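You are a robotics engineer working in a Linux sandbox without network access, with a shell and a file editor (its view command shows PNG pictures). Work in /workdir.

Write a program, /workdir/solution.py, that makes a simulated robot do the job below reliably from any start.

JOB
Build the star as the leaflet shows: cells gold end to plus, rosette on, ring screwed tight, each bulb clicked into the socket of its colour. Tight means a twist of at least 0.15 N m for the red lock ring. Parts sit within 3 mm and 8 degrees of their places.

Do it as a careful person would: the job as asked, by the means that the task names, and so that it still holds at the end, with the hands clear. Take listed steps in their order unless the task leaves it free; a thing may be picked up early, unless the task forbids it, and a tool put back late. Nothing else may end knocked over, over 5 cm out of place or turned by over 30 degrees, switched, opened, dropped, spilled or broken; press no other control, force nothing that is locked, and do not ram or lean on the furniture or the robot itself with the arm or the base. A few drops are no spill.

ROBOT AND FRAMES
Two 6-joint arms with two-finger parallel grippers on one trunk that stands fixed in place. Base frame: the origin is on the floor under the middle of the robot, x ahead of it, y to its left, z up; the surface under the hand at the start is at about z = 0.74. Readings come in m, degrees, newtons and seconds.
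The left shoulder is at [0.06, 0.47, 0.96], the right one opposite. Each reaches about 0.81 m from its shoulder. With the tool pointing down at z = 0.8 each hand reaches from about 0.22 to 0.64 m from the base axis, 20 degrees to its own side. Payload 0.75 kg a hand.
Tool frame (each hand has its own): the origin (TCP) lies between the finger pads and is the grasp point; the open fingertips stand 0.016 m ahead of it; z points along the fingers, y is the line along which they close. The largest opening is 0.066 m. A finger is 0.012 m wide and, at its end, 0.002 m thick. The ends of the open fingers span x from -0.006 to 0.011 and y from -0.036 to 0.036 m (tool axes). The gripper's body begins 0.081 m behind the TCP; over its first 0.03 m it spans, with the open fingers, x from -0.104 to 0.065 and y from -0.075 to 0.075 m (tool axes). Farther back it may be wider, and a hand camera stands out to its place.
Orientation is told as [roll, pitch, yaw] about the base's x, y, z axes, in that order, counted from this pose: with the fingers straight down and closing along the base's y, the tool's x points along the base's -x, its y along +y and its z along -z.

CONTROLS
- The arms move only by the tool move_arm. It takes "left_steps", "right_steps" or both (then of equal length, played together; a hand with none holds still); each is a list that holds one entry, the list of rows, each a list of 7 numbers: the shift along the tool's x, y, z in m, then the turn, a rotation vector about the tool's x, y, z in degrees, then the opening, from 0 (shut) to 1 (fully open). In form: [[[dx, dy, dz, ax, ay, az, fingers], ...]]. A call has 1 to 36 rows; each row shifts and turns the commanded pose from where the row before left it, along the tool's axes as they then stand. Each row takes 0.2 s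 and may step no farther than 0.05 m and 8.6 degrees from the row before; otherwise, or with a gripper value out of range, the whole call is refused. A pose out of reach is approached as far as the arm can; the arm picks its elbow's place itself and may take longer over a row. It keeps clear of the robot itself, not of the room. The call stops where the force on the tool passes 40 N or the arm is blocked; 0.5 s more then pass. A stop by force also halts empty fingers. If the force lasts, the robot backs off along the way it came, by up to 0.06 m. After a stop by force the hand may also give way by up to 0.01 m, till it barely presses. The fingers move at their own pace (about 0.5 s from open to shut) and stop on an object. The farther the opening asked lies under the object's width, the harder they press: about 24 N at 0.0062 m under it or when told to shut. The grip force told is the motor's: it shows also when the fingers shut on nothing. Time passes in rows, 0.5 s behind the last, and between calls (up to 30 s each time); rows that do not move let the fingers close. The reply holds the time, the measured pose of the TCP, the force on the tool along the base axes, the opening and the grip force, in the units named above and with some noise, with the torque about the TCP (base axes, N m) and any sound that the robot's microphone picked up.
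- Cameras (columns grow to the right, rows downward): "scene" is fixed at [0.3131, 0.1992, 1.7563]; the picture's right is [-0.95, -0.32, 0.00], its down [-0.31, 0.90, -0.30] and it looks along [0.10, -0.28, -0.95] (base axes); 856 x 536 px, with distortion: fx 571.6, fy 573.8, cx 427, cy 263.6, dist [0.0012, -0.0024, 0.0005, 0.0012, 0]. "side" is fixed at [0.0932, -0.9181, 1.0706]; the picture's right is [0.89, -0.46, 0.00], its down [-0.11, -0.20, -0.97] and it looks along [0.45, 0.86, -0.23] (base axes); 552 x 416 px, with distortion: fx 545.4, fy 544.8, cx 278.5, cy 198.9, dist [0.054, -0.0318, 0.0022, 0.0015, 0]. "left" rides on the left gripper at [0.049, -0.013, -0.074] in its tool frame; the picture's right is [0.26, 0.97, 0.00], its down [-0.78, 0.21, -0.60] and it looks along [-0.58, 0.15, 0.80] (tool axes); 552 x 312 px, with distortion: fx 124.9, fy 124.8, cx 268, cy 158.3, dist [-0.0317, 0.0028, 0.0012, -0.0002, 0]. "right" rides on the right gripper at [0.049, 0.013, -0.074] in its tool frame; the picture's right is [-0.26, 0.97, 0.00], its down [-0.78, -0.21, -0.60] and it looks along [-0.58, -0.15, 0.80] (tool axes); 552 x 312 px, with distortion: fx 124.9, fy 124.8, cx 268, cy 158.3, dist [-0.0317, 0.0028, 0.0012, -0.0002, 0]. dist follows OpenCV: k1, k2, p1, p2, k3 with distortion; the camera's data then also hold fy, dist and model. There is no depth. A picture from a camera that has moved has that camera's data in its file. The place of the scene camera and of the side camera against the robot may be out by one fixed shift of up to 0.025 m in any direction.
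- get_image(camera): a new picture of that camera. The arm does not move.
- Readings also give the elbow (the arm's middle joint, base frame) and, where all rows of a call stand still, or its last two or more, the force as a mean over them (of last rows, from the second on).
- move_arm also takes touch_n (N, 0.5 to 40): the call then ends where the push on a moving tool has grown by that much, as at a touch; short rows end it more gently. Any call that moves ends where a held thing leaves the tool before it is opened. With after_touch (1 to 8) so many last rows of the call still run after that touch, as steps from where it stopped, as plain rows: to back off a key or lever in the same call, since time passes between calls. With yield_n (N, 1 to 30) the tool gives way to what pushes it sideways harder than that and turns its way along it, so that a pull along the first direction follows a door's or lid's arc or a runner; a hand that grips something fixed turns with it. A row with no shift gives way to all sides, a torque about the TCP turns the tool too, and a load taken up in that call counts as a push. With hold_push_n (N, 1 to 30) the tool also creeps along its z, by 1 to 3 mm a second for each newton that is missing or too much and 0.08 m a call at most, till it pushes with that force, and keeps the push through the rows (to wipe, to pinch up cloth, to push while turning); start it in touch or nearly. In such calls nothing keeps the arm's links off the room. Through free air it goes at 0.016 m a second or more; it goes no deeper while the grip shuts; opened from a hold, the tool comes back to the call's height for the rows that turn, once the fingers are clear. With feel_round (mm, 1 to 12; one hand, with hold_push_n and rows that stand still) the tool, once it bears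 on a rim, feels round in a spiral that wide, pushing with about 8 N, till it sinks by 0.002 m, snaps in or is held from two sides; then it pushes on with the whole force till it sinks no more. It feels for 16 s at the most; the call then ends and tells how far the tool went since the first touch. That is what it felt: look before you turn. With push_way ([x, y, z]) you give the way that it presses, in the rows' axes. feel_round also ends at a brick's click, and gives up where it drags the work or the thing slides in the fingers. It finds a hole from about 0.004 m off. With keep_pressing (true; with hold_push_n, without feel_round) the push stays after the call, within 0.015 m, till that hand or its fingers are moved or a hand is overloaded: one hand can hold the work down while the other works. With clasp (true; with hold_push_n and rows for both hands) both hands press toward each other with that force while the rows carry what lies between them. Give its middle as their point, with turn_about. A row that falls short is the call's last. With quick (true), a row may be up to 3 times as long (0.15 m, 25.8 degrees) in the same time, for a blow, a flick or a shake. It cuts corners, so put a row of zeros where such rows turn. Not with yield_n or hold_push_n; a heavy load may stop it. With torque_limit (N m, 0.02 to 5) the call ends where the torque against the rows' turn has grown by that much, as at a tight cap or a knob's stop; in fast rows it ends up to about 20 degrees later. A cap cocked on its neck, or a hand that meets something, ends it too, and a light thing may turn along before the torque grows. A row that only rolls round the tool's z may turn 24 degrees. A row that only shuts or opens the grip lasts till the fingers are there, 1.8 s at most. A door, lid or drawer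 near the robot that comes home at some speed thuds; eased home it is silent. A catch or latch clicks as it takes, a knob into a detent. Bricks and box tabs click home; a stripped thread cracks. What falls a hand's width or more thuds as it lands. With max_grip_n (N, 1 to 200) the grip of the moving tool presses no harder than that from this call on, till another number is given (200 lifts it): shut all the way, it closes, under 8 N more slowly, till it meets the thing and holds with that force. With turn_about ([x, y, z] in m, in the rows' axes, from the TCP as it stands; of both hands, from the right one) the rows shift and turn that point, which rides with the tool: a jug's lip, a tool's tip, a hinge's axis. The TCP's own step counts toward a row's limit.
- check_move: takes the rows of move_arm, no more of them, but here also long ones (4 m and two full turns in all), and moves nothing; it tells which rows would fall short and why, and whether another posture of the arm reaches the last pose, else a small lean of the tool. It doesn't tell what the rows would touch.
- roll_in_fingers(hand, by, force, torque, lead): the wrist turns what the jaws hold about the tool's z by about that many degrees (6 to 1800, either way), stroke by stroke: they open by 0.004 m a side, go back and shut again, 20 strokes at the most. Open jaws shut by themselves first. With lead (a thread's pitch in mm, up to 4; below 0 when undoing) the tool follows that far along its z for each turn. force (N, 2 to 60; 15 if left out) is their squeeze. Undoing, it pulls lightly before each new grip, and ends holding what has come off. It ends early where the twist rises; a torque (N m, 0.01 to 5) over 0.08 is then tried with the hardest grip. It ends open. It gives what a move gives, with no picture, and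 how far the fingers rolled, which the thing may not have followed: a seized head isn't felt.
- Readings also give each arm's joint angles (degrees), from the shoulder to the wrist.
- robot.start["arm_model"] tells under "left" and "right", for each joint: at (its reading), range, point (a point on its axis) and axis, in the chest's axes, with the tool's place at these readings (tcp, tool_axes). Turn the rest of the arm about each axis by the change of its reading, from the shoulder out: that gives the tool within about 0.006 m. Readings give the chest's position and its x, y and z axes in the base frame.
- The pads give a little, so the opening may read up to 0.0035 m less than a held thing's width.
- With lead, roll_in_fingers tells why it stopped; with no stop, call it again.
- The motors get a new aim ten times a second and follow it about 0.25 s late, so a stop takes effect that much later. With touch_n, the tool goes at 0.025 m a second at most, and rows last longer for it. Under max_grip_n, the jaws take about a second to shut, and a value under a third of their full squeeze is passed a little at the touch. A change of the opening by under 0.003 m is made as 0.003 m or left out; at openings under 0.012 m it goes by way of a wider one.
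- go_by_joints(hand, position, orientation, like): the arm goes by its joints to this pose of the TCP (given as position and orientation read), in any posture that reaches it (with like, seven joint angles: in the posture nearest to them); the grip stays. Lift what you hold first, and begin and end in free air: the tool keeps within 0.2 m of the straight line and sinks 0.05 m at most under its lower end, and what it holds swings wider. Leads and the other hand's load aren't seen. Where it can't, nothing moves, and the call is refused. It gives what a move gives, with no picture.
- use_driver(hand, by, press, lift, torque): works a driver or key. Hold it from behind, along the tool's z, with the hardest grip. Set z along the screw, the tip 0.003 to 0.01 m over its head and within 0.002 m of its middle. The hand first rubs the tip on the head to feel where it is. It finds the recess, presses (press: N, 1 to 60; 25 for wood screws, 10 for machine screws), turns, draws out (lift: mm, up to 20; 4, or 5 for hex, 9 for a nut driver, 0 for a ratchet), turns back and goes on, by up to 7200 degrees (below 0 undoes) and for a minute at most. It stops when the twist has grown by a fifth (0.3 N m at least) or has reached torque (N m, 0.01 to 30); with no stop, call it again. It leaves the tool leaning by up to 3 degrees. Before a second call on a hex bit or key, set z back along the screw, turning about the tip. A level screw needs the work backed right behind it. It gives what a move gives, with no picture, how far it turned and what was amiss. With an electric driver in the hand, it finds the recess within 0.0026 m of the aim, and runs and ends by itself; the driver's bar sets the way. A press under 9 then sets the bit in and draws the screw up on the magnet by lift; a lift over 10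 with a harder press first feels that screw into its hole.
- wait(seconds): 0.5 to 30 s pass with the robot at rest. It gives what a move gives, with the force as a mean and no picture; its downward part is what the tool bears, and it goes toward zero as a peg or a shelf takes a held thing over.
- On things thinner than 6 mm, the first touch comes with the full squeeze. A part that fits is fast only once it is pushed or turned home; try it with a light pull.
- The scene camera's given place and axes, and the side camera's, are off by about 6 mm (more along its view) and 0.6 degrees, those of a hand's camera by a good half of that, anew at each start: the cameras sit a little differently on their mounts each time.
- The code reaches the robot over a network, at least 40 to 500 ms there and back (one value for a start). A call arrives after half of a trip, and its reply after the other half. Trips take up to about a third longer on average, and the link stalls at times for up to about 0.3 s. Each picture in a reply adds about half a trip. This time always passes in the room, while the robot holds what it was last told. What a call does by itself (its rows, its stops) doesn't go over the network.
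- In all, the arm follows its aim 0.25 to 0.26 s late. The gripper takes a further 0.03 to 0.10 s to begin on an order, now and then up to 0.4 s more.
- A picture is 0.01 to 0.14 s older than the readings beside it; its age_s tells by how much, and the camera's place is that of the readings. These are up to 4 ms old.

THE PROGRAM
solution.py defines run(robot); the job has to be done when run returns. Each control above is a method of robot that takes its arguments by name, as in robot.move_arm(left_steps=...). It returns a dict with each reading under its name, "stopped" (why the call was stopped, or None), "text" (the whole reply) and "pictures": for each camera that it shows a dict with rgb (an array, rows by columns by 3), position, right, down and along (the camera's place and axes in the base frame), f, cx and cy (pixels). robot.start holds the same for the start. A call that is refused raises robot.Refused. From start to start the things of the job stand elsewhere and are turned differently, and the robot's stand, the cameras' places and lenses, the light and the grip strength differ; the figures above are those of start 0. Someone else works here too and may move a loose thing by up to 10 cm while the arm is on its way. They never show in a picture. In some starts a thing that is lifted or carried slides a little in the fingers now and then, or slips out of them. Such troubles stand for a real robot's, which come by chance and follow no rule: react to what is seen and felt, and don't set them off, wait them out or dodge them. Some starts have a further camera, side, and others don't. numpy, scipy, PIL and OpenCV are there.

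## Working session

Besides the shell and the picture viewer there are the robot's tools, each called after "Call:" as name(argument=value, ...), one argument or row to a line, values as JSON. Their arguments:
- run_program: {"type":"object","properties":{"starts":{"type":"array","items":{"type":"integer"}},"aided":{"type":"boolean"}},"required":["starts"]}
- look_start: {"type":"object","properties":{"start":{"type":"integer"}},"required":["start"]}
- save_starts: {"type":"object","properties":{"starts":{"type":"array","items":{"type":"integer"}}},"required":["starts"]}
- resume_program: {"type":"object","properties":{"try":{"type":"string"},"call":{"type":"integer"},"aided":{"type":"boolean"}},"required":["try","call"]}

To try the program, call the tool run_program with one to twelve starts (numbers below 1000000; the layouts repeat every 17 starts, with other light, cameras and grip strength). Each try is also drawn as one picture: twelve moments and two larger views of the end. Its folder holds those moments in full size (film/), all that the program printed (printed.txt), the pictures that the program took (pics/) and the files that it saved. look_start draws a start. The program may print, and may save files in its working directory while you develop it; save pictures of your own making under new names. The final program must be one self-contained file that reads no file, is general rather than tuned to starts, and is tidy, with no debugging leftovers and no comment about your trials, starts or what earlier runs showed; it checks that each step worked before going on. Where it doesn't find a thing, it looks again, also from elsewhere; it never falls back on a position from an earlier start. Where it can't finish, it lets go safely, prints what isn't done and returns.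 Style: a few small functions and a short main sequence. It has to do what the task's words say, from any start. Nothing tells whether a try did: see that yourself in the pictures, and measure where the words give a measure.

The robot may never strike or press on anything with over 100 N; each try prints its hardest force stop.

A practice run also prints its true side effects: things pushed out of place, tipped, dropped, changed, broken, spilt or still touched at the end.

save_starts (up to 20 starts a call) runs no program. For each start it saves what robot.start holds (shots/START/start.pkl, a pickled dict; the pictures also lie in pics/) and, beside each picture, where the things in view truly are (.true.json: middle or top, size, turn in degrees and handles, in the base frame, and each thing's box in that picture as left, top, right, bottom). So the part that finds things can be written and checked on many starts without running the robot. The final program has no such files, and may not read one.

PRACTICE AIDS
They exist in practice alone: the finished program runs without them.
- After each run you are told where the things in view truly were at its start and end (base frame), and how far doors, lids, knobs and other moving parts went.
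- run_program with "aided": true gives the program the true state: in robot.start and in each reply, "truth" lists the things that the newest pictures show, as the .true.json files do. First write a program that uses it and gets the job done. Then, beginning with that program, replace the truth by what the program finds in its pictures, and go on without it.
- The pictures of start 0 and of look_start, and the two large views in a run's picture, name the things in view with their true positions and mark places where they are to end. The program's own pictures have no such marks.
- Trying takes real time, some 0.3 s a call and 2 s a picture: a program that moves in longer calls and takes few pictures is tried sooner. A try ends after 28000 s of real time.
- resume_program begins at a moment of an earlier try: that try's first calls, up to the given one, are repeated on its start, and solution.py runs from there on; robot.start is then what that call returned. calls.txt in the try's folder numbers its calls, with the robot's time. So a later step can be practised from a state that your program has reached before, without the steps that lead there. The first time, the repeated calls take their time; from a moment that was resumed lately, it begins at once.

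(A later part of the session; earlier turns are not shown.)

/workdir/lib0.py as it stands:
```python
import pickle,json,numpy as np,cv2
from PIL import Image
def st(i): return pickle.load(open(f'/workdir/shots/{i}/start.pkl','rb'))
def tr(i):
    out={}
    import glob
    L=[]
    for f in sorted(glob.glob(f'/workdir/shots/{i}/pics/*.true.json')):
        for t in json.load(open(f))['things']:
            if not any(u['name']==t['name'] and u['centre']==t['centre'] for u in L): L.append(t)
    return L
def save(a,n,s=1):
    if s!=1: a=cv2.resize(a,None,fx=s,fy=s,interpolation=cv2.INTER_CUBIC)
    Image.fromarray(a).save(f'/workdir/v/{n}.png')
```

View /workdir/v/sc0.png

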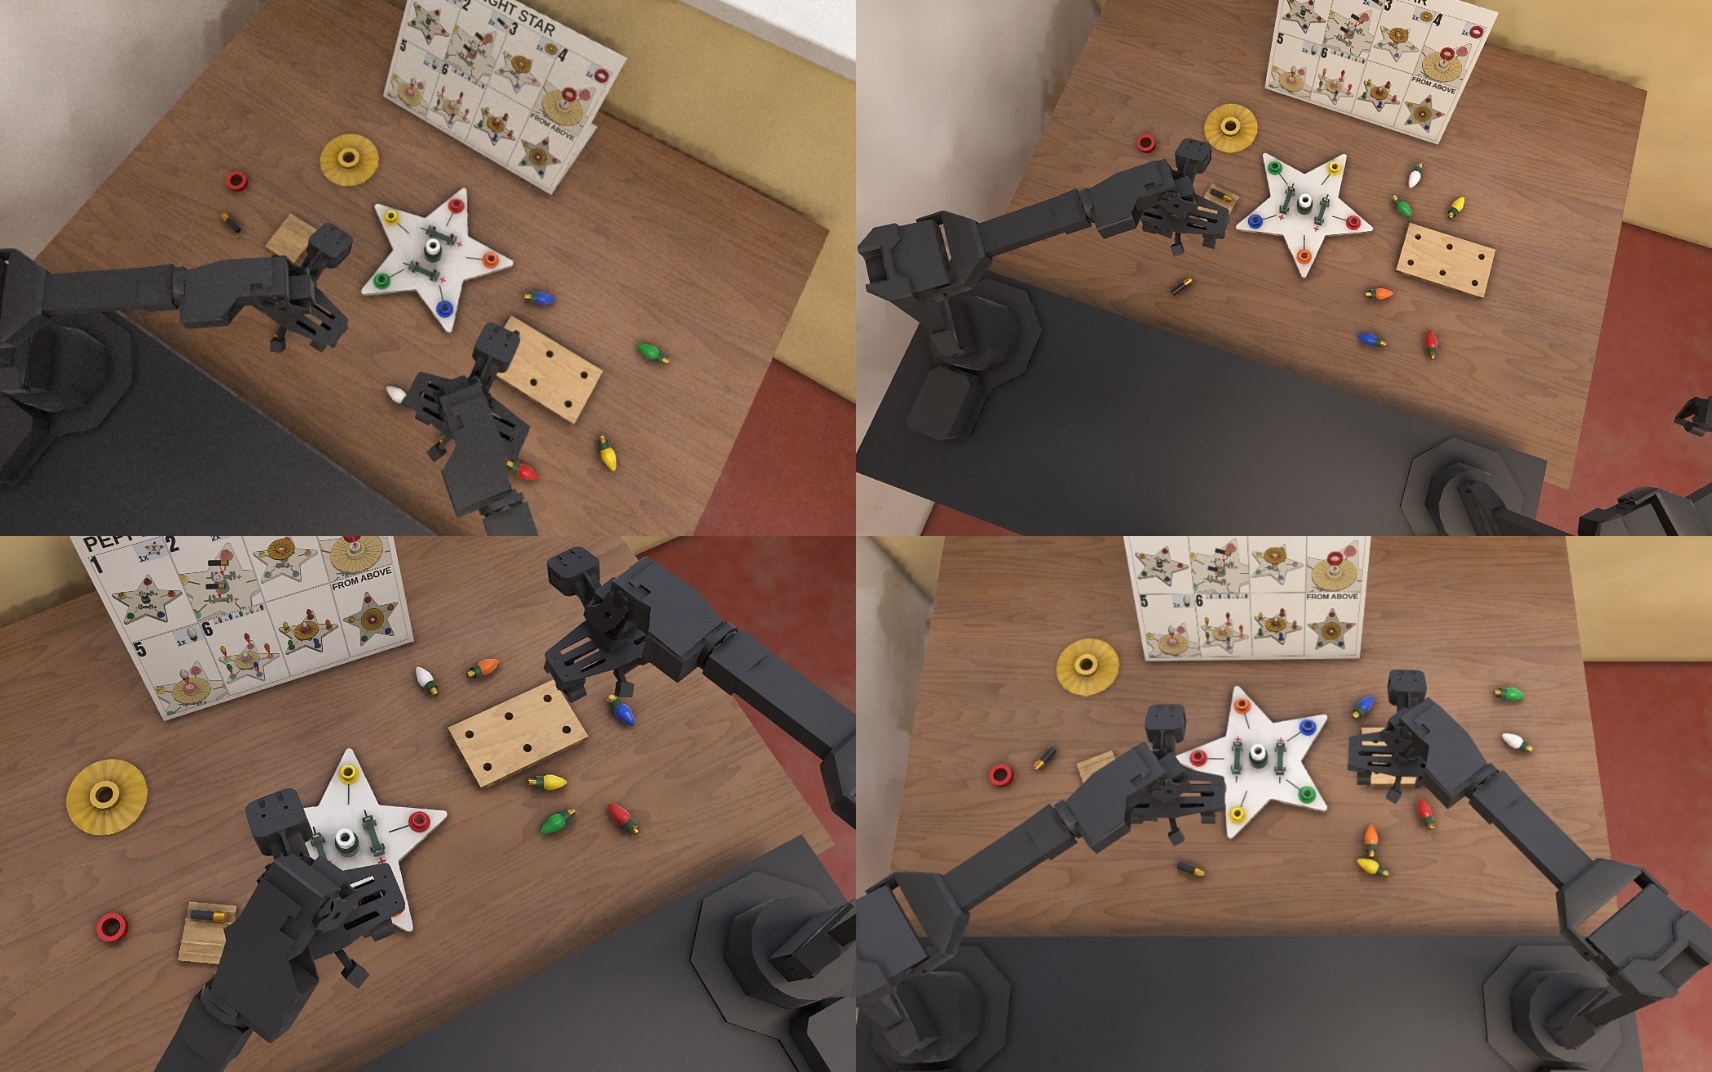

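View /workdir/v/sc1.png

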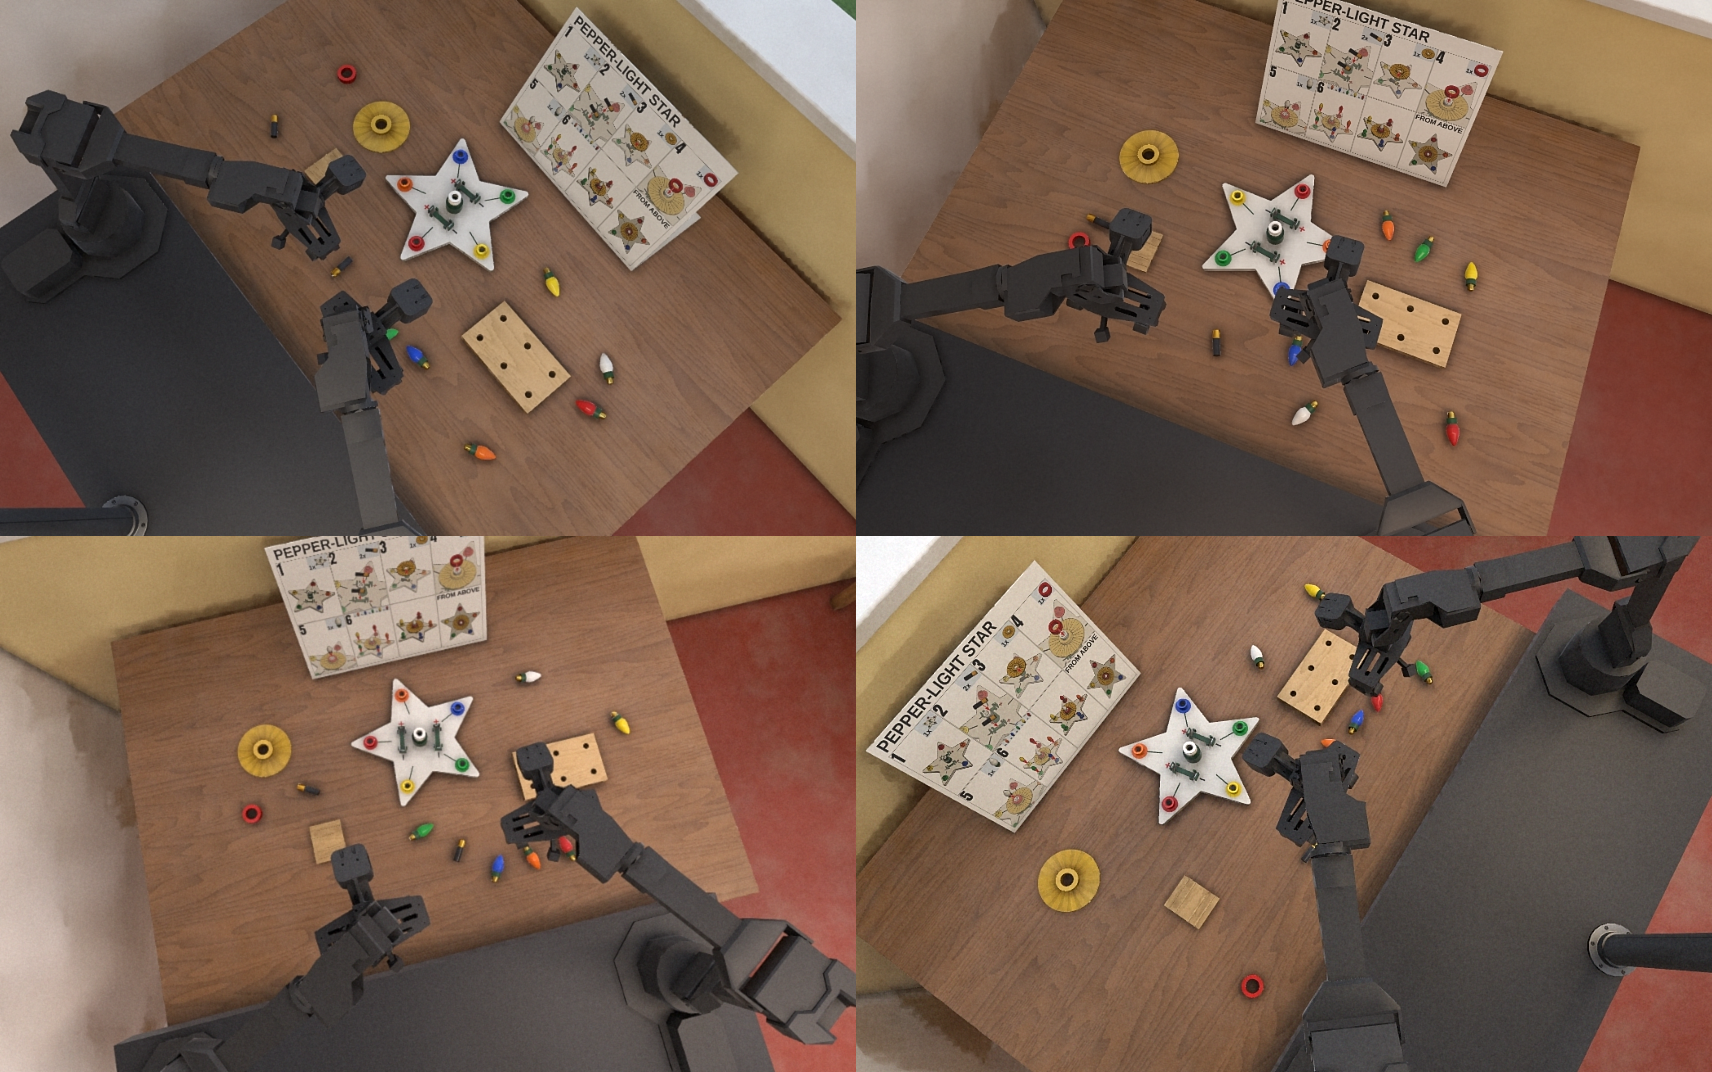

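View /workdir/v/sc2.png

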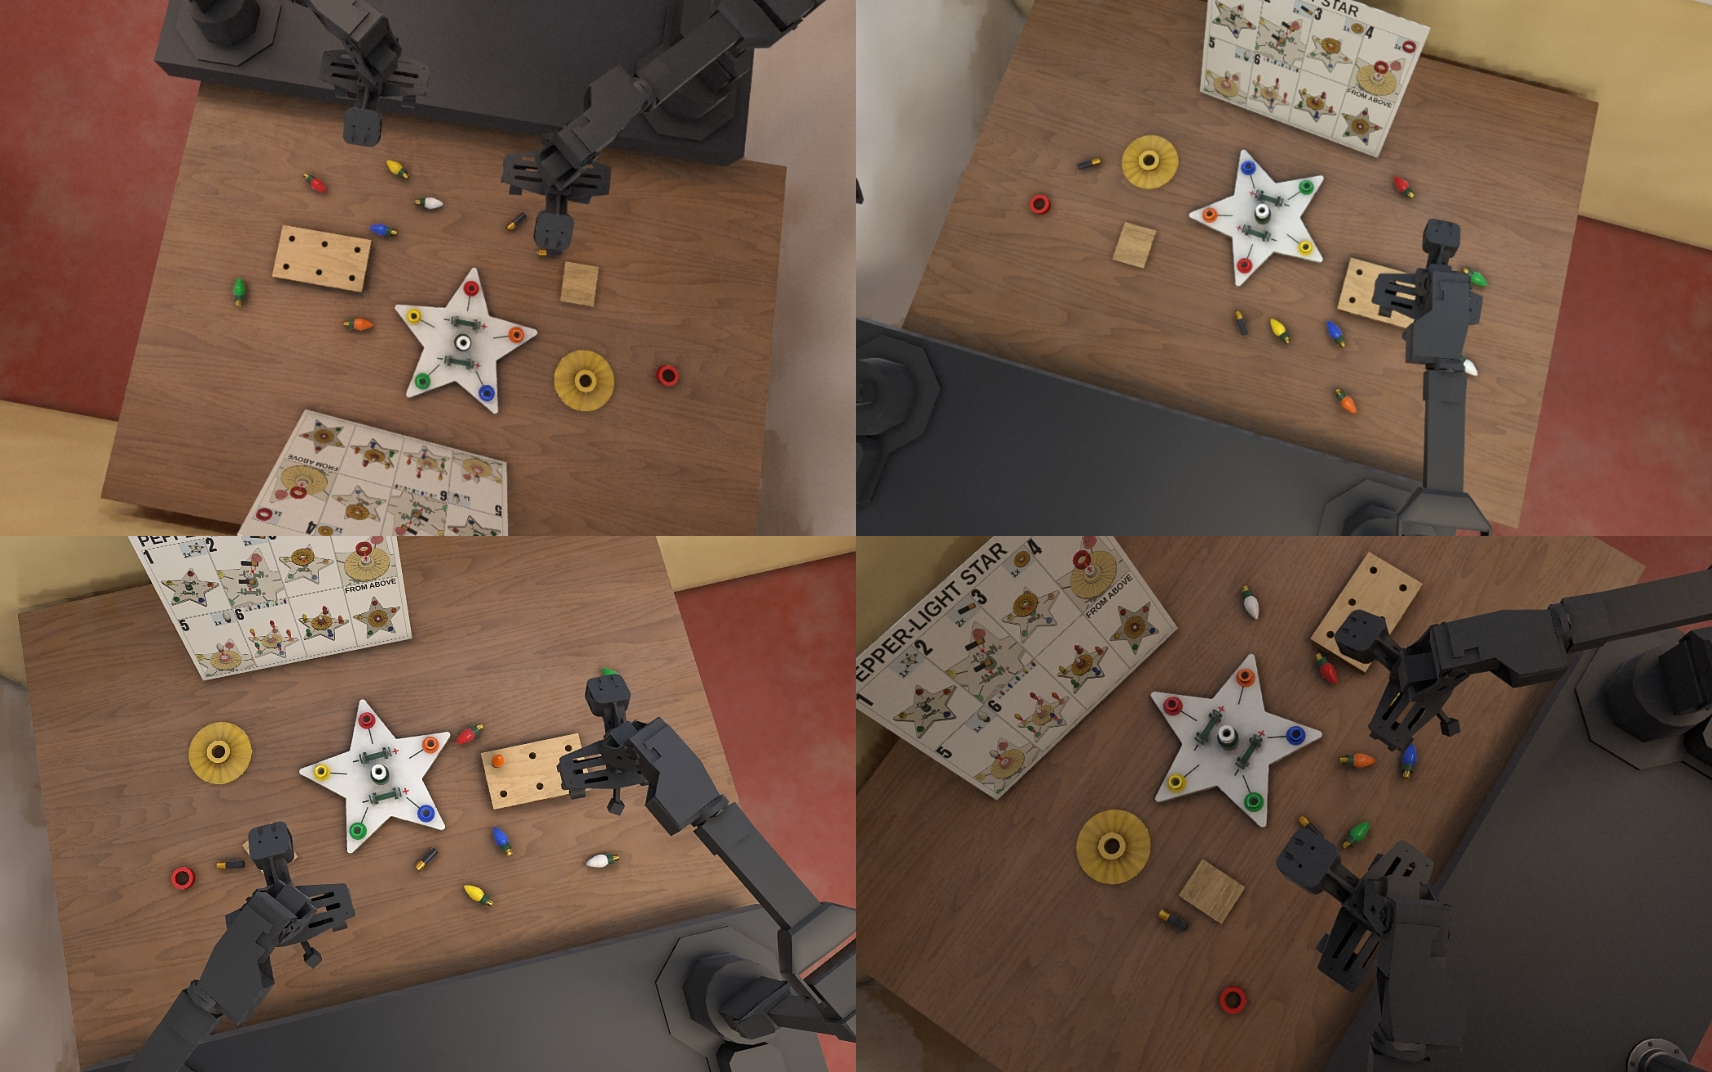

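View /workdir/v/sc3.png

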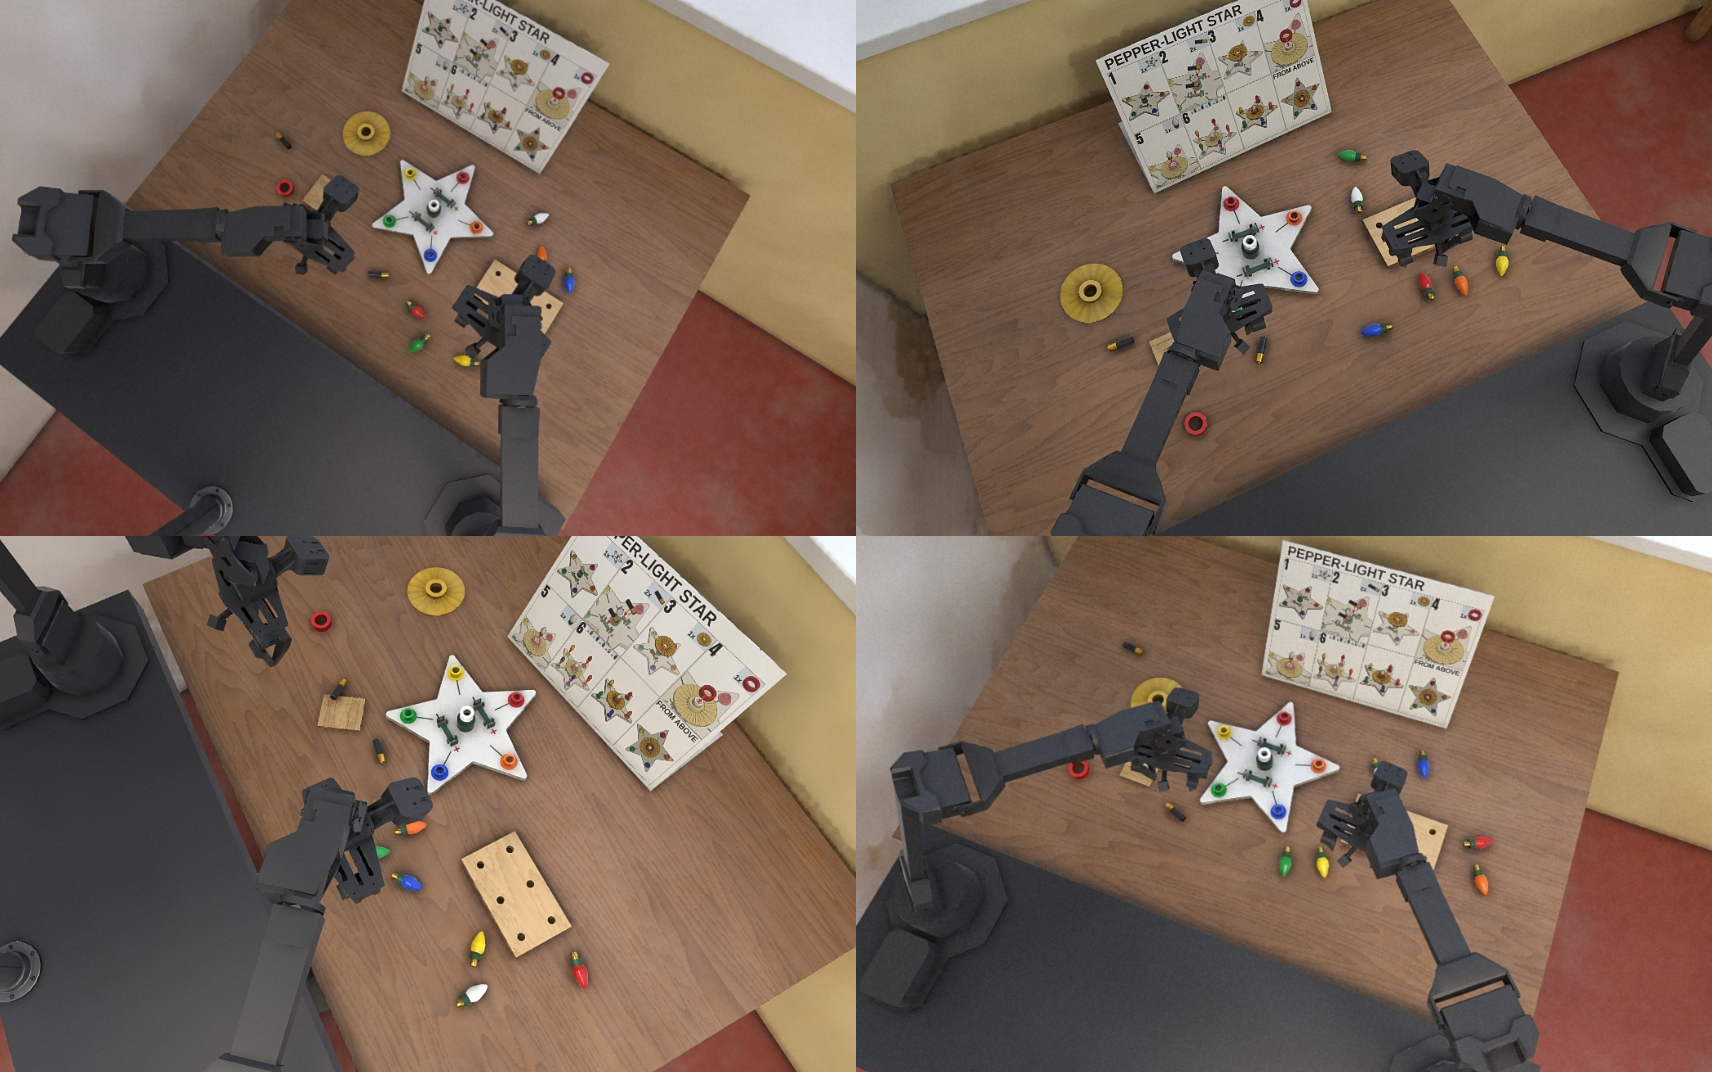

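```bash
cd /workdir; python3 -c "
import cv2,scipy,numpy;print(cv2.__version__,scipy.__version__,numpy.__version__)"; python3 -c "import torch" ; python3 -c "import matplotlib"; python3 -c "import mujoco"; which gcc g++ cc
cat > solution.py <<'E'
import numpy as np, time, pickle
from scipy.spatial.transform import Rotation as Ro
def run(robot):
    print([a for a in dir(robot) if not a.startswith('__')])
    t=time.time()
    def show(r,tag):
        nonlocal t
        print(tag,'real',round(time.time()-t,2),'keys',list(r.keys()),'pics',list(r.get('pictures',{}).keys())); t=time.time()
        print(r['text'])
    r=robot.move_arm(right_steps=[[[0,0,0.02,0,0,0,1]]*3]); show(r,'down')
    r=robot.move_arm(right_steps=[[[0,0,0,0,0,0,1]]*3]); show(r,'zero')
    r=robot.move_arm(right_steps=[[[0,0,0,0,0,0,1]]*3]); show(r,'zero')
    r=robot.move_arm(right_steps=[[[0,0,-0.02,0,0,0,1]]*3]); show(r,'up')
    r=robot.check_move(right_steps=[[[-0.5,0,0,0,0,0,1]]]); show(r,'check')
    r=robot.get_image(camera='right'); show(r,'img'); print(r.get('truth'))
    r=robot.wait(seconds=1); show(r,'wait')
    r=robot.go_by_joints(hand='right',position=[0.45,-0.2,0.9],orientation=[0,0,30]); show(r,'joints')
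    for k in range(8):
        r=robot.move_arm(right_steps=[[[0.001,0,0,0,0,0,1]]]); print(r['time'],r['right_position'],r['right_orientation'],r['right_force'],r['right_joint angles'])
    for k in range(8):
        r=robot.move_arm(right_steps=[[[0,0.001,0,0,0,0,1]]]); print(r['time'],r['right_position'],r['right_orientation'],r['right_force'],r['right_joint angles'])
    for k in range(8):
        r=robot.move_arm(right_steps=[[[0,0,0.001,0,0,0,1]]]); print(r['time'],r['right_position'],r['right_orientation'],r['right_force'],r['right_joint angles'])
E
```

```text
4.12.0 1.16.1 2.3.5Traceback (most recent call last):
  File "<string>", line 1, in <module>
    import torch
ModuleNotFoundError: No module named 'torch'
Traceback (most recent call last):
  File "<string>", line 1, in <module>
    import matplotlib
ModuleNotFoundError: No module named 'matplotlib'
which: no gcc in (/usr/local/sbin:/usr/local/bin:/usr/sbin:/usr/bin:/sbin:/bin)
which: no g++ in (/usr/local/sbin:/usr/local/bin:/usr/sbin:/usr/bin:/sbin:/bin)
which: no cc in (/usr/local/sbin:/usr/local/bin:/usr/sbin:/usr/bin:/sbin:/bin)
```

Call:
run_program(
  starts=[0],
  aided=true,
)

```text
start 0: the program ran to its end; ended at 37 s after 32 calls; force stops 0; side effects: none; picture: runs/002_start0/film.png
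truly, at the start (base frame, m): star frame middle [0.594, -0.065, 0.771], turned 179.0 degrees; gold rosette middle [0.713, 0.17, 0.746], turned 95.0 degrees; green bulb middle [0.405, -0.199, 0.751], turned 11.0 degrees; white bulb middle [0.593, -0.486, 0.751], turned 21.0 degrees; red bulb middle [0.423, -0.294, 0.751], turned -116.0 degrees; orange bulb middle [0.725, -0.36, 0.751], turned -97.0 degrees; blue bulb middle [0.346, -0.365, 0.751], turned -121.0 degrees; yellow bulb middle [0.692, -0.272, 0.751], turned -1.0 degrees; penlight cell middle [0.332, 0.161, 0.747], turned 37.0 degrees; penlight cell middle [0.388, 0.214, 0.747], turned 108.0 degrees; red lock ring middle [0.574, 0.287, 0.746], turned 98.0 degrees; bulb holder middle [0.56, -0.35, 0.749], turned -90.0 degrees; cell rest middle [0.52, 0.19, 0.744], turned -90.0 degrees
truly, at the end (base frame, m): star frame middle [0.594, -0.065, 0.771], turned 179.0 degrees; gold rosette middle [0.713, 0.17, 0.746], turned 95.0 degrees; green bulb middle [0.405, -0.199, 0.751], turned 11.0 degrees; white bulb middle [0.593, -0.486, 0.751], turned 21.0 degrees; red bulb middle [0.423, -0.294, 0.751], turned -116.0 degrees; orange bulb middle [0.725, -0.36, 0.751], turned -97.0 degrees; blue bulb middle [0.346, -0.365, 0.751], turned -121.0 degrees; yellow bulb middle [0.692, -0.272, 0.751], turned -1.0 degrees; penlight cell middle [0.332, 0.161, 0.747], turned 37.0 degrees; penlight cell middle [0.388, 0.214, 0.747], turned 108.0 degrees; red lock ring middle [0.574, 0.287, 0.746], turned 98.0 degrees; bulb holder middle [0.56, -0.35, 0.749], turned -90.0 degrees; cell rest middle [0.52, 0.19, 0.744], turned -90.0 degrees; leaflet middle [0.886, -0.145, 0.873], turned -91.0 degrees
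 0.8944] [-0.1, 1.0, 29.9] [-1.8, -1.9, 2.5] [34.6, 27.8, 0.0, 82.3, 0.0, 70.9, 4.7]
12.6 [0.4477, -0.2023, 0.8942] [-0.1, 0.9, 29.9] [1.6, 0.5, 3.9] [34.6, 27.9, 0.0, 82.3, 0.0, 70.8, 4.7]
13.6 [0.4465, -0.203, 0.8922] [-0.1, 1.1, 29.9] [6.3, 4.1, 2.9] [34.6, 27.9, 0.0, 82.7, 0.0, 70.5, 4.7]
14.7 [0.4461, -0.2031, 0.8913] [-0.1, 1.1, 30.0] [6.4, 4.0, 3.0] [34.7, 27.9, 0.0, 82.9, 0.0, 70.4, 4.7]
15.9 [0.4442, -0.2046, 0.8888] [-0.1, 1.5, 30.0] [8.5, 5.3, 2.1] [34.7, 27.9, 0.0, 83.4, 0.0, 70.2, 4.7]
17.0 [0.4428, -0.2049, 0.8868] [-0.2, 1.7, 30.0] [9.2, 6.1, 0.7] [34.7, 27.9, 0.0, 83.8, 0.0, 70.1, 4.7]
18.1 [0.4426, -0.205, 0.8866] [-0.2, 1.7, 30.0] [8.2, 6.2, 0.7] [34.7, 27.9, 0.0, 83.9, 0.0, 70.0, 4.7]
19.2 [0.4414, -0.206, 0.885] [-0.2, 2.0, 30.0] [10.7, 6.9, 0.6] [34.7, 27.8, 0.0, 84.2, 0.0, 69.9, 4.7]
20.3 [0.441, -0.2059, 0.8848] [-0.2, 2.0, 30.0] [7.4, 5.5, 0.0] [34.7, 27.8, 0.0, 84.3, 0.0, 69.9, 4.7]
21.4 [0.4407, -0.2058, 0.8848] [-0.2, 2.0, 30.1] [8.0, 4.7, 0.5] [34.8, 27.8, 0.0, 84.3, 0.0, 69.9, 4.7]
22.4 [0.4403, -0.2053, 0.8848] [-0.2, 2.0, 30.0] [7.1, 3.9, 0.2] [34.8, 27.8, 0.0, 84.4, 0.0, 69.9, 4.8]
23.5 [0.4395, -0.2042, 0.8849] [-0.2, 2.0, 30.0] [6.2, 3.4, -0.9] [35.0, 27.8, 0.0, 84.4, 0.0, 69.9, 4.9]
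24.6 [0.4388, -0.2033, 0.8847] [-0.2, 2.0, 30.0] [5.8, 3.4, -0.9] [35.1, 27.8, 0.0, 84.4, 0.0, 69.9, 5.1]
25.7 [0.4382, -0.2023, 0.8851] [-0.2, 2.0, 30.0] [5.3, 3.2, -0.9] [35.3, 27.7, 0.0, 84.4, 0.0, 69.9, 5.2]
26.9 [0.4373, -0.2014, 0.885] [-0.2, 1.9, 30.0] [6.0, 2.3, -1.6] [35.4, 27.7, 0.0, 84.4, 0.0, 69.8, 5.3]
28.0 [0.4366, -0.2004, 0.8853] [-0.2, 1.9, 30.1] [5.0, 3.1, -1.3] [35.6, 27.7, 0.0, 84.4, 0.0, 69.8, 5.5]
29.1 [0.4365, -0.2003, 0.8854] [-0.2, 1.9, 30.1] [1.9, 0.3, -1.3] [35.6, 27.7, 0.0, 84.4, 0.0, 69.8, 5.5]
30.2 [0.4367, -0.2001, 0.8855] [-0.2, 1.8, 30.1] [3.8, 3.0, 0.2] [35.6, 27.7, 0.0, 84.4, 0.0, 69.8, 5.5]
31.3 [0.4373, -0.1994, 0.8852] [-0.1, 1.6, 30.1] [9.6, 6.3, 0.9] [35.6, 27.7, 0.0, 84.5, 0.0, 69.5, 5.5]
32.4 [0.4371, -0.1995, 0.8849] [-0.1, 1.6, 30.1] [4.8, 2.7, -0.3] [35.6, 27.7, 0.0, 84.6, 0.0, 69.4, 5.5]
33.4 [0.4372, -0.1997, 0.8839] [-0.1, 1.5, 30.1] [8.5, 5.5, 2.3] [35.6, 27.7, 0.0, 84.8, 0.0, 69.1, 5.5]
34.5 [0.4371, -0.1998, 0.8838] [-0.1, 1.5, 30.1] [3.6, 1.9, 0.1] [35.6, 27.7, 0.0, 84.8, 0.0, 69.1, 5.5]
35.6 [0.4376, -0.1993, 0.8837] [-0.1, 1.3, 30.1] [4.3, 2.8, 2.0] [35.6, 27.7, 0.0, 84.8, 0.0, 68.8, 5.5]
36.7 [0.4377, -0.199, 0.883] [-0.1, 1.1, 30.1] [5.2, 4.3, 1.7] [35.6, 27.7, 0.0, 84.9, 0.0, 68.6, 5.5]
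```

```bash
cd /workdir; ls -R runs/002_start0 | head -40; head -c 9000 runs/002_start0/printed.txt | cut -c1-700; head -12 runs/002_start0/calls.txt
```

```text
runs/002_start0:
calls.txt
film
film.png
pics
printed.txt
solution.py

runs/002_start0/film:
00_0s.png
01_6s.png
02_6s.png
03_11s.png
04_17s.png
05_17s.png
06_22s.png
07_22s.png
08_28s.png
09_33s.png
10_33s.png
11_37s.png

runs/002_start0/pics:
000_left.json
000_left.png
000_right.json
000_right.png
000_scene.json
000_scene.png
000_side.json
000_side.png
007_right.json
007_right.png
['Refused', '_answer', '_n', 'start']
down real 1.55 keys ['stopped', 'text', 'time', 'left_position', 'left_orientation', 'left_force', 'left_ft_torque', 'left_opening', 'left_finger_force', 'left_joint angles', 'left_elbow', 'right_position', 'right_orientation', 'right_force', 'right_ft_torque', 'right_opening', 'right_finger_force', 'right_joint angles', 'right_elbow', "right joints allow a turn about the tool's z of", 'chest position', 'chest axes', 'truth', 'pictures'] pics []
time: 1.4
left_position: [0.3386, 0.1035, 1.0341]
left_orientation: [0.6, 0.5, -0.1]
left_force: [-4.5, 6.3, -4.9]
left_ft_torque: [-0.3, -0.15, -0.02]
left_opening: 0.066
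left_finger_force: 0.0
left_joint angles: [52.7, 21.1, 0.0, 66.0, 0.1, 93.7, 52.6]
left_elbow: [0.1588, 0.3399, 1.2189]
right_position: [0.4199, -0.3028, 0.9985]
right_orientation: [0.2, -0.1, 0.1]
right_force: [1.2, 0.3, 4.9]
right_ft_torque: [-0.03, 0.33, -0.01]
right_opening: 0.066
right_finger_force: 0.2
right_joint angles: [24.9, 8.0, 0.0, 91.8, 0.1, 80.1, 24.7]
right_elbow: [0.151, -0.4281, 1.2491]
right joints allow a turn about the tool's z of: [150.0, -200.0]
chest position: [0.0, -0.0001, 0.9598]
chest axes: [[1.0, 0.0, 0.0], [0.0, 1.0, 0.0], [0.0, 0.0, 1.0]]
zero real 1.47 keys ['stopped', 'text', 'time', 'left_position', 'left_orientation', 'left_force', 'left_mean force', 'left_ft_torque', 'left_opening', 'left_finger_force', 'left_joint angles', 'left_elbow', 'right_position', 'right_orientation', 'right_force', 'right_mean force', 'right_ft_torque', 'right_opening', 'right_finger_force', 'right_joint angles', 'right_elbow', "right joints allow a turn about the tool's z of", 'chest position', 'chest axes', 'truth', 'pictures'] pics []
time: 2.9
left_position: [0.3386, 0.1034, 1.0343]
left_orientation: [0.6, 0.5, -0.1]
left_force: [-4.8, 6.0, -4.1]
left_mean force: [-4.36, 5.67, -4.2]
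left_ft_torque: [-0.26, -0.14, 0.03]
left_opening: 0.066
left_finger_force: 0.0
left_joint angles: [52.7, 21.1, 0.0, 66.0, 0.1, 93.7, 52.6]
left_elbow: [0.1588, 0.3399, 1.2189]
right_position: [0.4194, -0.3031, 0.9966]
right_orientation: [0.1, -0.1, 0.1]
right_force: [0.8, 0.5, 4.9]
right_mean force: [1.17, 0.34, 5.32]
right_ft_torque: [-0.01, 0.29, -0.02]
right_opening: 0.066
right_finger_force: 0.0
right_joint angles: [24.9, 8.0, 0.0, 92.1, 0.1, 79.9, 24.7]
right_elbow: [0.151, -0.4281, 1.2491]
right joints allow a turn about the tool's z of: [150.0, -200.0]
chest position: [0.0, -0.0001, 0.9598]
chest axes: [[1.0, 0.0, 0.0], [0.0, 1.0, 0.0], [0.0, 0.0, 1.0]]
zero real 1.77 keys ['stopped', 'text', 'time', 'left_position', 'left_orientation', 'left_force', 'left_mean force', 'left_ft_torque', 'left_opening', 'left_finger_force', 'left_joint angles', 'left_elbow', 'right_position', 'right_orientation', 'right_force', 'right_mean force', 'right_ft_torque', 'right_opening', 'right_finger_force', 'right_joint angles', 'right_elbow', "right joints allow a turn about the tool's z of", 'chest position', 'chest axes', 'truth', 'pictures'] pics []
time: 4.3
left_position: [0.3386, 0.1033, 1.0344]
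left_orientation: [0.6, 0.5, -0.1]
left_force: [-3.0, 4.3, -2.6]
left_mean force: [-3.6, 4.8, -3.49]
left_ft_torque: [-0.26, -0.11, -0.03]
left_opening: 0.066
left_finger_force: 0.0
left_joint angles: [52.8, 21.1, 0.0, 66.0, 0.1, 93.7, 52.6]
left_elbow: [0.1588, 0.3399, 1.2189]
right_position: [0.4192, -0.3032, 0.9962]
right_orientation: [0.1, 0.0, 0.1]
right_force: [0.6, -0.5, 4.8]
right_mean force: [0.54, -0.19, 4.53]
right_ft_torque: [-0.04, 0.29, 0.03]
right_opening: 0.066
right_finger_force: 0.2
right_joint angles: [24.9, 8.0, 0.0, 92.2, 0.1, 79.8, 24.7]
right_elbow: [0.151, -0.4281, 1.2491]
right joints allow a turn about the tool's z of: [150.0, -200.0]
chest position: [0.0, -0.0001, 0.9598]
chest axes: [[1.0, 0.0, 0.0], [0.0, 1.0, 0.0], [0.0, 0.0, 1.0]]
up real 1.57 keys ['stopped', 'text', 'time', 'left_position', 'left_orientation', 'left_force', 'left_ft_torque', 'left_opening', 'left_finger_force', 'left_joint angles', 'left_elbow', 'right_position', 'right_orientation', 'right_force', 'right_ft_torque', 'right_opening', 'right_finger_force', 'right_joint angles', 'right_elbow', "right joints allow a turn about the tool's z of", 'chest position', 'chest axes', 'truth', 'pictures'] pics []
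time: 5.9
left_position: [0.3385, 0.1033, 1.0345]
left_orientation: [0.6, 0.5, -0.2]
left_force: [-2.9, 5.1, -2.5]
left_ft_torque: [-0.22, -0.07, 0.01]
left_opening: 0.066
left_finger_force: 0.1
left_joint angles: [52.8, 21.1, 0.0, 65.9, 0.1, 93.7, 52.6]
left_elbow: [0.159, 0.3399, 1.2181]
right_position: [0.4191, -0.3034, 1.0446]
right_orientation: [-0.4, 1.1, 0.0]
right_force: [-5.0, -3.2, -6.7]
right_ft_torque: [0.21, -0.22, -0.02]
right_opening: 0.066
right_finger_force: 0.1
right_joint angles: [24.8, 7.9, 0.0, 83.0, 0.1, 90.3, 24.7]
right_elbow: [0.151, -0.4281, 1.2491]
right joints allow a turn about the tool's z of: [150.0, -200.0]
chest position: [0.0, -0.0001, 0.9598]
chest axes: [[1.0, 0.0, 0.0], [0.0, 1.0, 0.0], [0.0, 0.0, 1.0]]
check real 1.5 keys ['stopped', 'text', 'right hand would fall short', 'truth', 'pictures'] pics []
right hand would fall short: row 1 (row 1: the arm is stretched; short by 0.358 m and 0.0 degrees; no clear posture reaches the last pose from here)
img real 1.08 keys ['stopped', 'text', 'taken', 'truth', 'pictures'] pics ['right']
taken
[{'name': 'star frame', 'centre': [0.594, -0.065, 0.771], 'size': [0.301, 0.286, 0.063], 'yaw': 179.0, 'tilt': 0, 'foot_top_z': [0.74, 0.803]}, {'name': 'gold rosette', 'centre': [0.713, 0.17, 0.746], 'size': [0.122, 0.122, 0.013], 'yaw': 95.0, 'tilt': 0, 'foot_top_z': [0.74, 0.753]}, {'name': 'green bulb', 'centre': [0.405, -0.199, 0.751], 'size': [0.023, 0.023, 0.06], 'yaw': 11.0, 'tilt': 95, 'foot_top_z': [0.734, 0.769]}, {'name': 'white bulb', 'centre': [0.593, -0.486, 0.751], 'size': [0.023, 0.023, 0.06], 'yaw': 21.0, 'tilt': 95, 'foot_top_z': [0.734, 0.769]}, {'name': 'red bulb', 'centre': [0.423, -0.294, 0.751], 'size': [0.023, 0.023, 0.06], 'yaw': -116.0, 'tilt': 95, 'foot_top_z': [0
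wait real 2.0 keys ['stopped', 'text', 'time', 'left_position', 'left_orientation', 'left_force', 'left_mean force', 'left_ft_torque', 'left_opening', 'left_finger_force', 'left_joint angles', 'left_elbow', 'right_position', 'right_orientation', 'right_force', 'right_mean force', 'right_ft_torque', 'right_opening', 'right_finger_force', 'right_joint angles', 'right_elbow', 'chest position', 'chest axes', 'truth', 'pictures'] pics []
time: 8.7
left_position: [0.3385, 0.1032, 1.0346]
left_orientation: [0.5, 0.5, -0.2]
left_force: [-1.8, 3.5, -2.1]
left_mean force: [-2.21, 3.44, -2.12]
left_ft_torque: [-0.24, -0.09, -0.01]
left_opening: 0.066
left_finger_force: 0.0
left_joint angles: [52.8, 21.1, 0.0, 65.9, 0.1, 93.8, 52.6]
left_elbow: [0.159, 0.3399, 1.2181]
right_position: [0.4191, -0.3037, 1.0457]
right_orientation: [-0.4, 1.1, 0.0]
right_force: [-4.3, -1.1, -4.3]
right_mean force: [-4.18, -1.56, -5.35]
right_ft_torque: [0.15, -0.24, -0.01]
right_opening: 0.066
right_finger_force: 0.1
right_joint angles: [24.8, 7.9, 0.0, 82.8, 0.1, 90.6, 24.7]
right_elbow: [0.151, -0.4281, 1.2491]
chest position: [0.0, -0.0001, 0.9598]
chest axes: [[1.0, 0.0, 0.0], [0.0, 1.0, 0.0], [0.0, 0.0, 1.0]]
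joints real 1.82 keys ['stopped', 'text', 'time', 'left_position', 'left_orientation', 'left_force', 'left_ft_torque', 'left_opening', 'left_finger_force', 'left_joint angles', 'left_elbow', 'right_position', 'right_orientation', 'right_force', 'right_ft_torque', 'right_opening', 'right_finger_force', 'right_joint angles', 'right_elbow', 'chest position', 'chest axes', 'truth', 'pictures'] pics []
time: 10.2
left_position: [0.3385, 0.1032, 1.0347]
left_orientation: [0.5, 0.5, -0.2]
left_force: [-1.4, 1.5, -1.6]
left_ft_torque: [-0.17, -0.06, 0.
1 1.4 s move_arm
2 2.9 s move_arm
3 4.3 s move_arm
4 5.9 s move_arm
5 6.2 s check_move
6 6.6 s get_image
7 8.7 s wait
8 10.2 s go_by_joints
9 11.4 s move_arm
10 12.6 s move_arm
11 13.6 s move_arm
12 14.7 s move_arm
```

```bash
cd /workdir; cat > kin.py <<'E'
import numpy as np
from scipy.spatial.transform import Rotation
UP=np.array([0,0,1.])
DOWN_POSE=np.diag([-1.,1.,-1.])
def rot(axis,deg): return Rotation.from_rotvec(np.radians(deg)*np.asarray(axis,float)).as_matrix()
def rx(d): return rot([1,0,0],d)
def ry(d): return rot([0,1,0],d)
def rz(d): return rot([0,0,1],d)
def pose(R,p):
    T=np.eye(4);T[:3,:3]=R;T[:3,3]=p;return T
def read_pose(r,h):
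    return pose(Rotation.from_euler('xyz',r[h+'_orientation'],degrees=True).as_matrix()@DOWN_POSE,r[h+'_position'])
SH={'left':np.array([.06,.47,.96]),'right':np.array([.06,-.47,.96])}
L1=np.hypot(.3,.05955);A1=np.degrees(np.arctan2(.05955,.3));L2=.3;L3=.1997
def joints(r,h):
    q=np.array(r[h+'_joint angles'])[[0,1,3,4,5,6]]
    return q*([-1,1,1,-1,1,-1] if h=='left' else 1)
def fk(h,q):
    R=rz(q[0]);p=SH[h]+R@ry(q[1]+A1)@UP*L1
    R=R@ry(q[1]+q[2]);p=p+R@UP*L2
    R=R@rz(q[3])@ry(q[4])@rz(q[5])
    return pose(R,p+R@UP*L3)
E
python3 -c "
from lib0 import *
from kin import *
for i in range(17):
    d=st(i)
    for h in('left','right'):
        m=d['arm_model'][h]
        q=np.array(m['at'])[[0,1,3,4,5,6]]*([-1,1,1,-1,1,-1] if h=='left' else 1)
        T=fk(h,q);U=read_pose(d,h)
        print(i,h,np.round((T[:3,3]-U[:3,3])*1000,1),np.round(Rotation.from_matrix(T[:3,:3]@U[:3,:3].T).as_rotvec(degrees=True),2),np.round((T[:3,3]-np.array(m['tcp'])-d['chest position'])*1000,1), np.round(np.linalg.norm(np.array(m['tcp'])-m['point'][5]),4))
" | head -20
```

```text
0 left [-0.1  0.  -0.1] [-0.05  0.02 -0.08] [-0.   0.1  0.2] 0.1997
0 right [ 0.1  0.  -0.3] [0.03 0.   0.08] [-0.   0.   0.2] 0.1997
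1 left [ 0.1 -0.1 -0.2] [-0.02  0.06 -0.02] [-0.  -0.   0.1] 0.1997
1 right [-0.3  0.2  0. ] [-0.03  0.01  0.06] [-0.1 -0.   0.1] 0.1997
2 left [-0.   0.   0.1] [ 0.    0.02 -0.05] [-0.   0.1 -0.1] 0.1997
2 right [-0.1  0.  -0.1] [0.04 0.09 0.07] [ 0.1  0.1 -0.1] 0.1997
3 left [-0.  -0.2  0.2] [-0.06  0.01 -0.06] [0.1 0.1 0.2] 0.1997
3 right [-0.   0.2  0.1] [-0.01  0.03  0.08] [0.1 0.1 0.2] 0.1997
4 left [-0.2 -0.1 -0.2] [0.04 0.06 0.01] [-0.2  0.   0.1] 0.1997
4 right [-0.1  0.2 -0. ] [-0.03  0.06  0.04] [-0.2  0.   0.2] 0.1997
5 left [-0.1  0.1  0. ] [-0.01  0.06  0.01] [-0.2 -0.  -0.2] 0.1997
5 right [-0.1 -0.1  0. ] [-0.02  0.08  0.1 ] [-0.2  0.  -0.1] 0.1998
6 left [0.1 0.1 0.1] [-0.05  0.09 -0.02] [-0.   0.1  0. ] 0.1997
6 right [-0.1 -0.1 -0. ] [-0.01  0.1   0.09] [-0.1  0.1  0.1] 0.1998
7 left [-0.2 -0.1  0.1] [-0.01  0.06 -0.06] [-0.1 -0.1 -0.1] 0.1998
7 right [ 0.   0.2 -0.1] [ 0.03 -0.    0.01] [-0.1 -0.1 -0.2] 0.1997
8 left [ 0.   0.1 -0. ] [-0.02  0.02 -0.01] [-0.1 -0.  -0. ] 0.1997
8 right [-0.1 -0.1 -0. ] [0.04 0.07 0.09] [-0. -0. -0.] 0.1997
9 left [-0.1  0.1  0.1] [ 0.01  0.03 -0.05] [-0.1 -0.1  0.1] 0.1998
9 right [-0.1  0.2 -0. ] [-0.04  0.06  0.09] [-0.1  0.   0.1] 0.1997
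```

```bash
cd /workdir; cat >> kin.py <<'E'
LOW=np.array([-175,-104,2,-175,-105,-175.]);HIGH=np.array([175,70,178,175,126,175.])
def wrap(a): return (np.asarray(a)+180)%360-180
def ik(h,T,near=None):
    w=T[:3,3]-T[:3,2]*L3-SH[h]
    d=np.linalg.norm(w)
    if d>L1+L2-1e-4: return None
    q0=np.degrees(np.arctan2(w[1],w[0]))
    bend=np.degrees(np.arccos((d*d-L1*L1-L2*L2)/(2*L1*L2)))
    a=np.degrees(np.arctan2(np.hypot(w[0],w[1]),w[2])-np.arccos((d*d+L1*L1-L2*L2)/(2*d*L1)))
    q1,q2=a-A1,bend+A1
    M=(rz(q0)@ry(q1+q2)).T@T[:3,:3]
    b=np.degrees(np.arccos(np.clip(M[2,2],-1,1)))
    a=np.degrees(np.arctan2(M[1,2],M[0,2]));c=np.degrees(np.arctan2(M[2,1],-M[2,0]))
    sols=[np.array([q0,q1,q2,a,b,c]),np.array([q0,q1,q2,wrap(a+180),-b,wrap(c+180)])]
    sols=[q for q in sols if (q>LOW).all() and (q<HIGH).all()]
    if not sols: return None
    if near is None: return min(sols,key=lambda q:abs(q[3]))
    return min(sols,key=lambda q:np.abs(q-near).sum())
def aim(p,head,tilt,roll=0):
    return pose(rz(head)@ry(-tilt)@DOWN_POSE@rz(roll),p)
def heading(h,p): return np.degrees(np.arctan2(p[1]-SH[h][1],p[0]-SH[h][0]))
E
cat > exparm.py <<'E'
import pickle
LOG=[]
class Arm:
    def __init__(s,robot,h):
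        s.robot=robot;s.h=h;s.r=robot.start;s.cmd=read_pose(s.r,h);s.q=joints(s.r,h);s.grip=min(1,s.r[h+'_opening']/.066)
    def rows(s,Ts,**kw):
        out=[]
        for T in Ts:
            D=np.linalg.inv(s.cmd)@T
            out.append([*D[:3,3],*Rotation.from_matrix(D[:3,:3]).as_rotvec(degrees=True),s.grip]);s.cmd=T
        out=[[float(x) for x in r] for r in out]
        for i in range(0,len(out),36):
            s.r=s.robot.move_arm(**{s.h+'_steps':[out[i:i+36]]},**kw)
            if s.r['stopped']: print('STOP',s.r['stopped']);break
        s.q=ik(s.h,s.cmd,s.q)
        s.log('move')
    def log(s,tag):
        LOG.append(dict(tag=tag,h=s.h,cmd=s.cmd.copy(),q=s.q,r={k:v for k,v in s.r.items() if k!='pictures'},n=s.robot._n))
    def goq(s,q,hold=0,**kw):
        for n in range(1,200):
            Ts=[fk(s.h,s.q+(q-s.q)*k/n) for k in range(n+1)]
            if all(np.linalg.norm(a[:3,3]-b[:3,3])<.04 and Rotation.from_matrix(a[:3,:3].T@b[:3,:3]).magnitude()<np.radians(8) for a,b in zip(Ts,Ts[1:])): break
        s.q=q
        s.rows(Ts[1:]+[Ts[-1]]*hold,**kw)
    def go(s,T,**kw):
        q=ik(s.h,T,s.q)
        if q is None: print('unreachable');return False
        s.goq(q,**kw);return True
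    def line(s,T,step=.04,hold=0,**kw):
        rv=Rotation.from_matrix(s.cmd[:3,:3].T@T[:3,:3]).as_rotvec();d=T[:3,3]-s.cmd[:3,3]
        n=int(max(np.linalg.norm(d)/step,np.linalg.norm(rv)/np.radians(8)))+1
        Ts=[pose(s.cmd[:3,:3]@Rotation.from_rotvec(rv*k/n).as_matrix(),s.cmd[:3,3]+d*k/n) for k in range(1,n+1)]
        s.rows(Ts+[T]*hold,**kw)
    def fingers(s,g,**kw):
        s.grip=g;s.rows([s.cmd],**kw)
    def pic(s,cam=None):
        r=s.robot.get_image(camera=cam or s.h);p=r['pictures'][cam or s.h]
        LOG.append(dict(tag='pic',h=s.h,cam=cam or s.h,pic=p,r={k:v for k,v in s.r.items() if k!='pictures'},truth=r.get('truth'),n=s.robot._n,cmd=s.cmd.copy(),q=s.q))
        return p
def dump(): pickle.dump(LOG,open('log.pkl','wb'))
def true(r,name): return [t for t in r['truth'] if t['name']==name]
E
cat > e1.py <<'E'
def run(robot):
    A={h:Arm(robot,h) for h in('left','right')}
    star=np.array(true(robot.start,'star frame')[0]['centre'])
    park={h:ik(h,aim([.25,s*.62,1.0],s*38,0)) for h,s in(('left',1),('right',-1))}
    rng=np.random.default_rng(int(star[0]*1e3))
    try:
      for h in A: A[h].goq(park[h])
      A['left'].pic('scene')
      for h in('right','left'):
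        a=A[h];n=0
        hd=heading(h,star)
        a.go(aim([*(star[:2]-.15*rz(hd)[:2,0]),1.0],hd,20))
        while n<16:
            back=rng.uniform(0.02,.2);z=rng.uniform(.85,.95);hh=hd+rng.uniform(-40,40)
            T=aim([*(star[:2]-back*rz(hh)[:2,0]),z],hh,rng.uniform(-10,45))
            q=ik(h,T,a.q)
            if q is None or q[2]<25 or abs(q[3])>80 or q[4]<15: continue
            a.grip=[1,0,.35,1][n%4]
            a.goq(q,hold=3);a.pic();n+=1
            if n%8==1:a.pic('scene')
        a.grip=1
        a.go(aim([*(star[:2]-.15*rz(hd)[:2,0]),1.0],hd,20))
        a.goq(park[h])
    finally: dump()
E
cat kin.py exparm.py e1.py > solution.py
```

```text
(no output)
```

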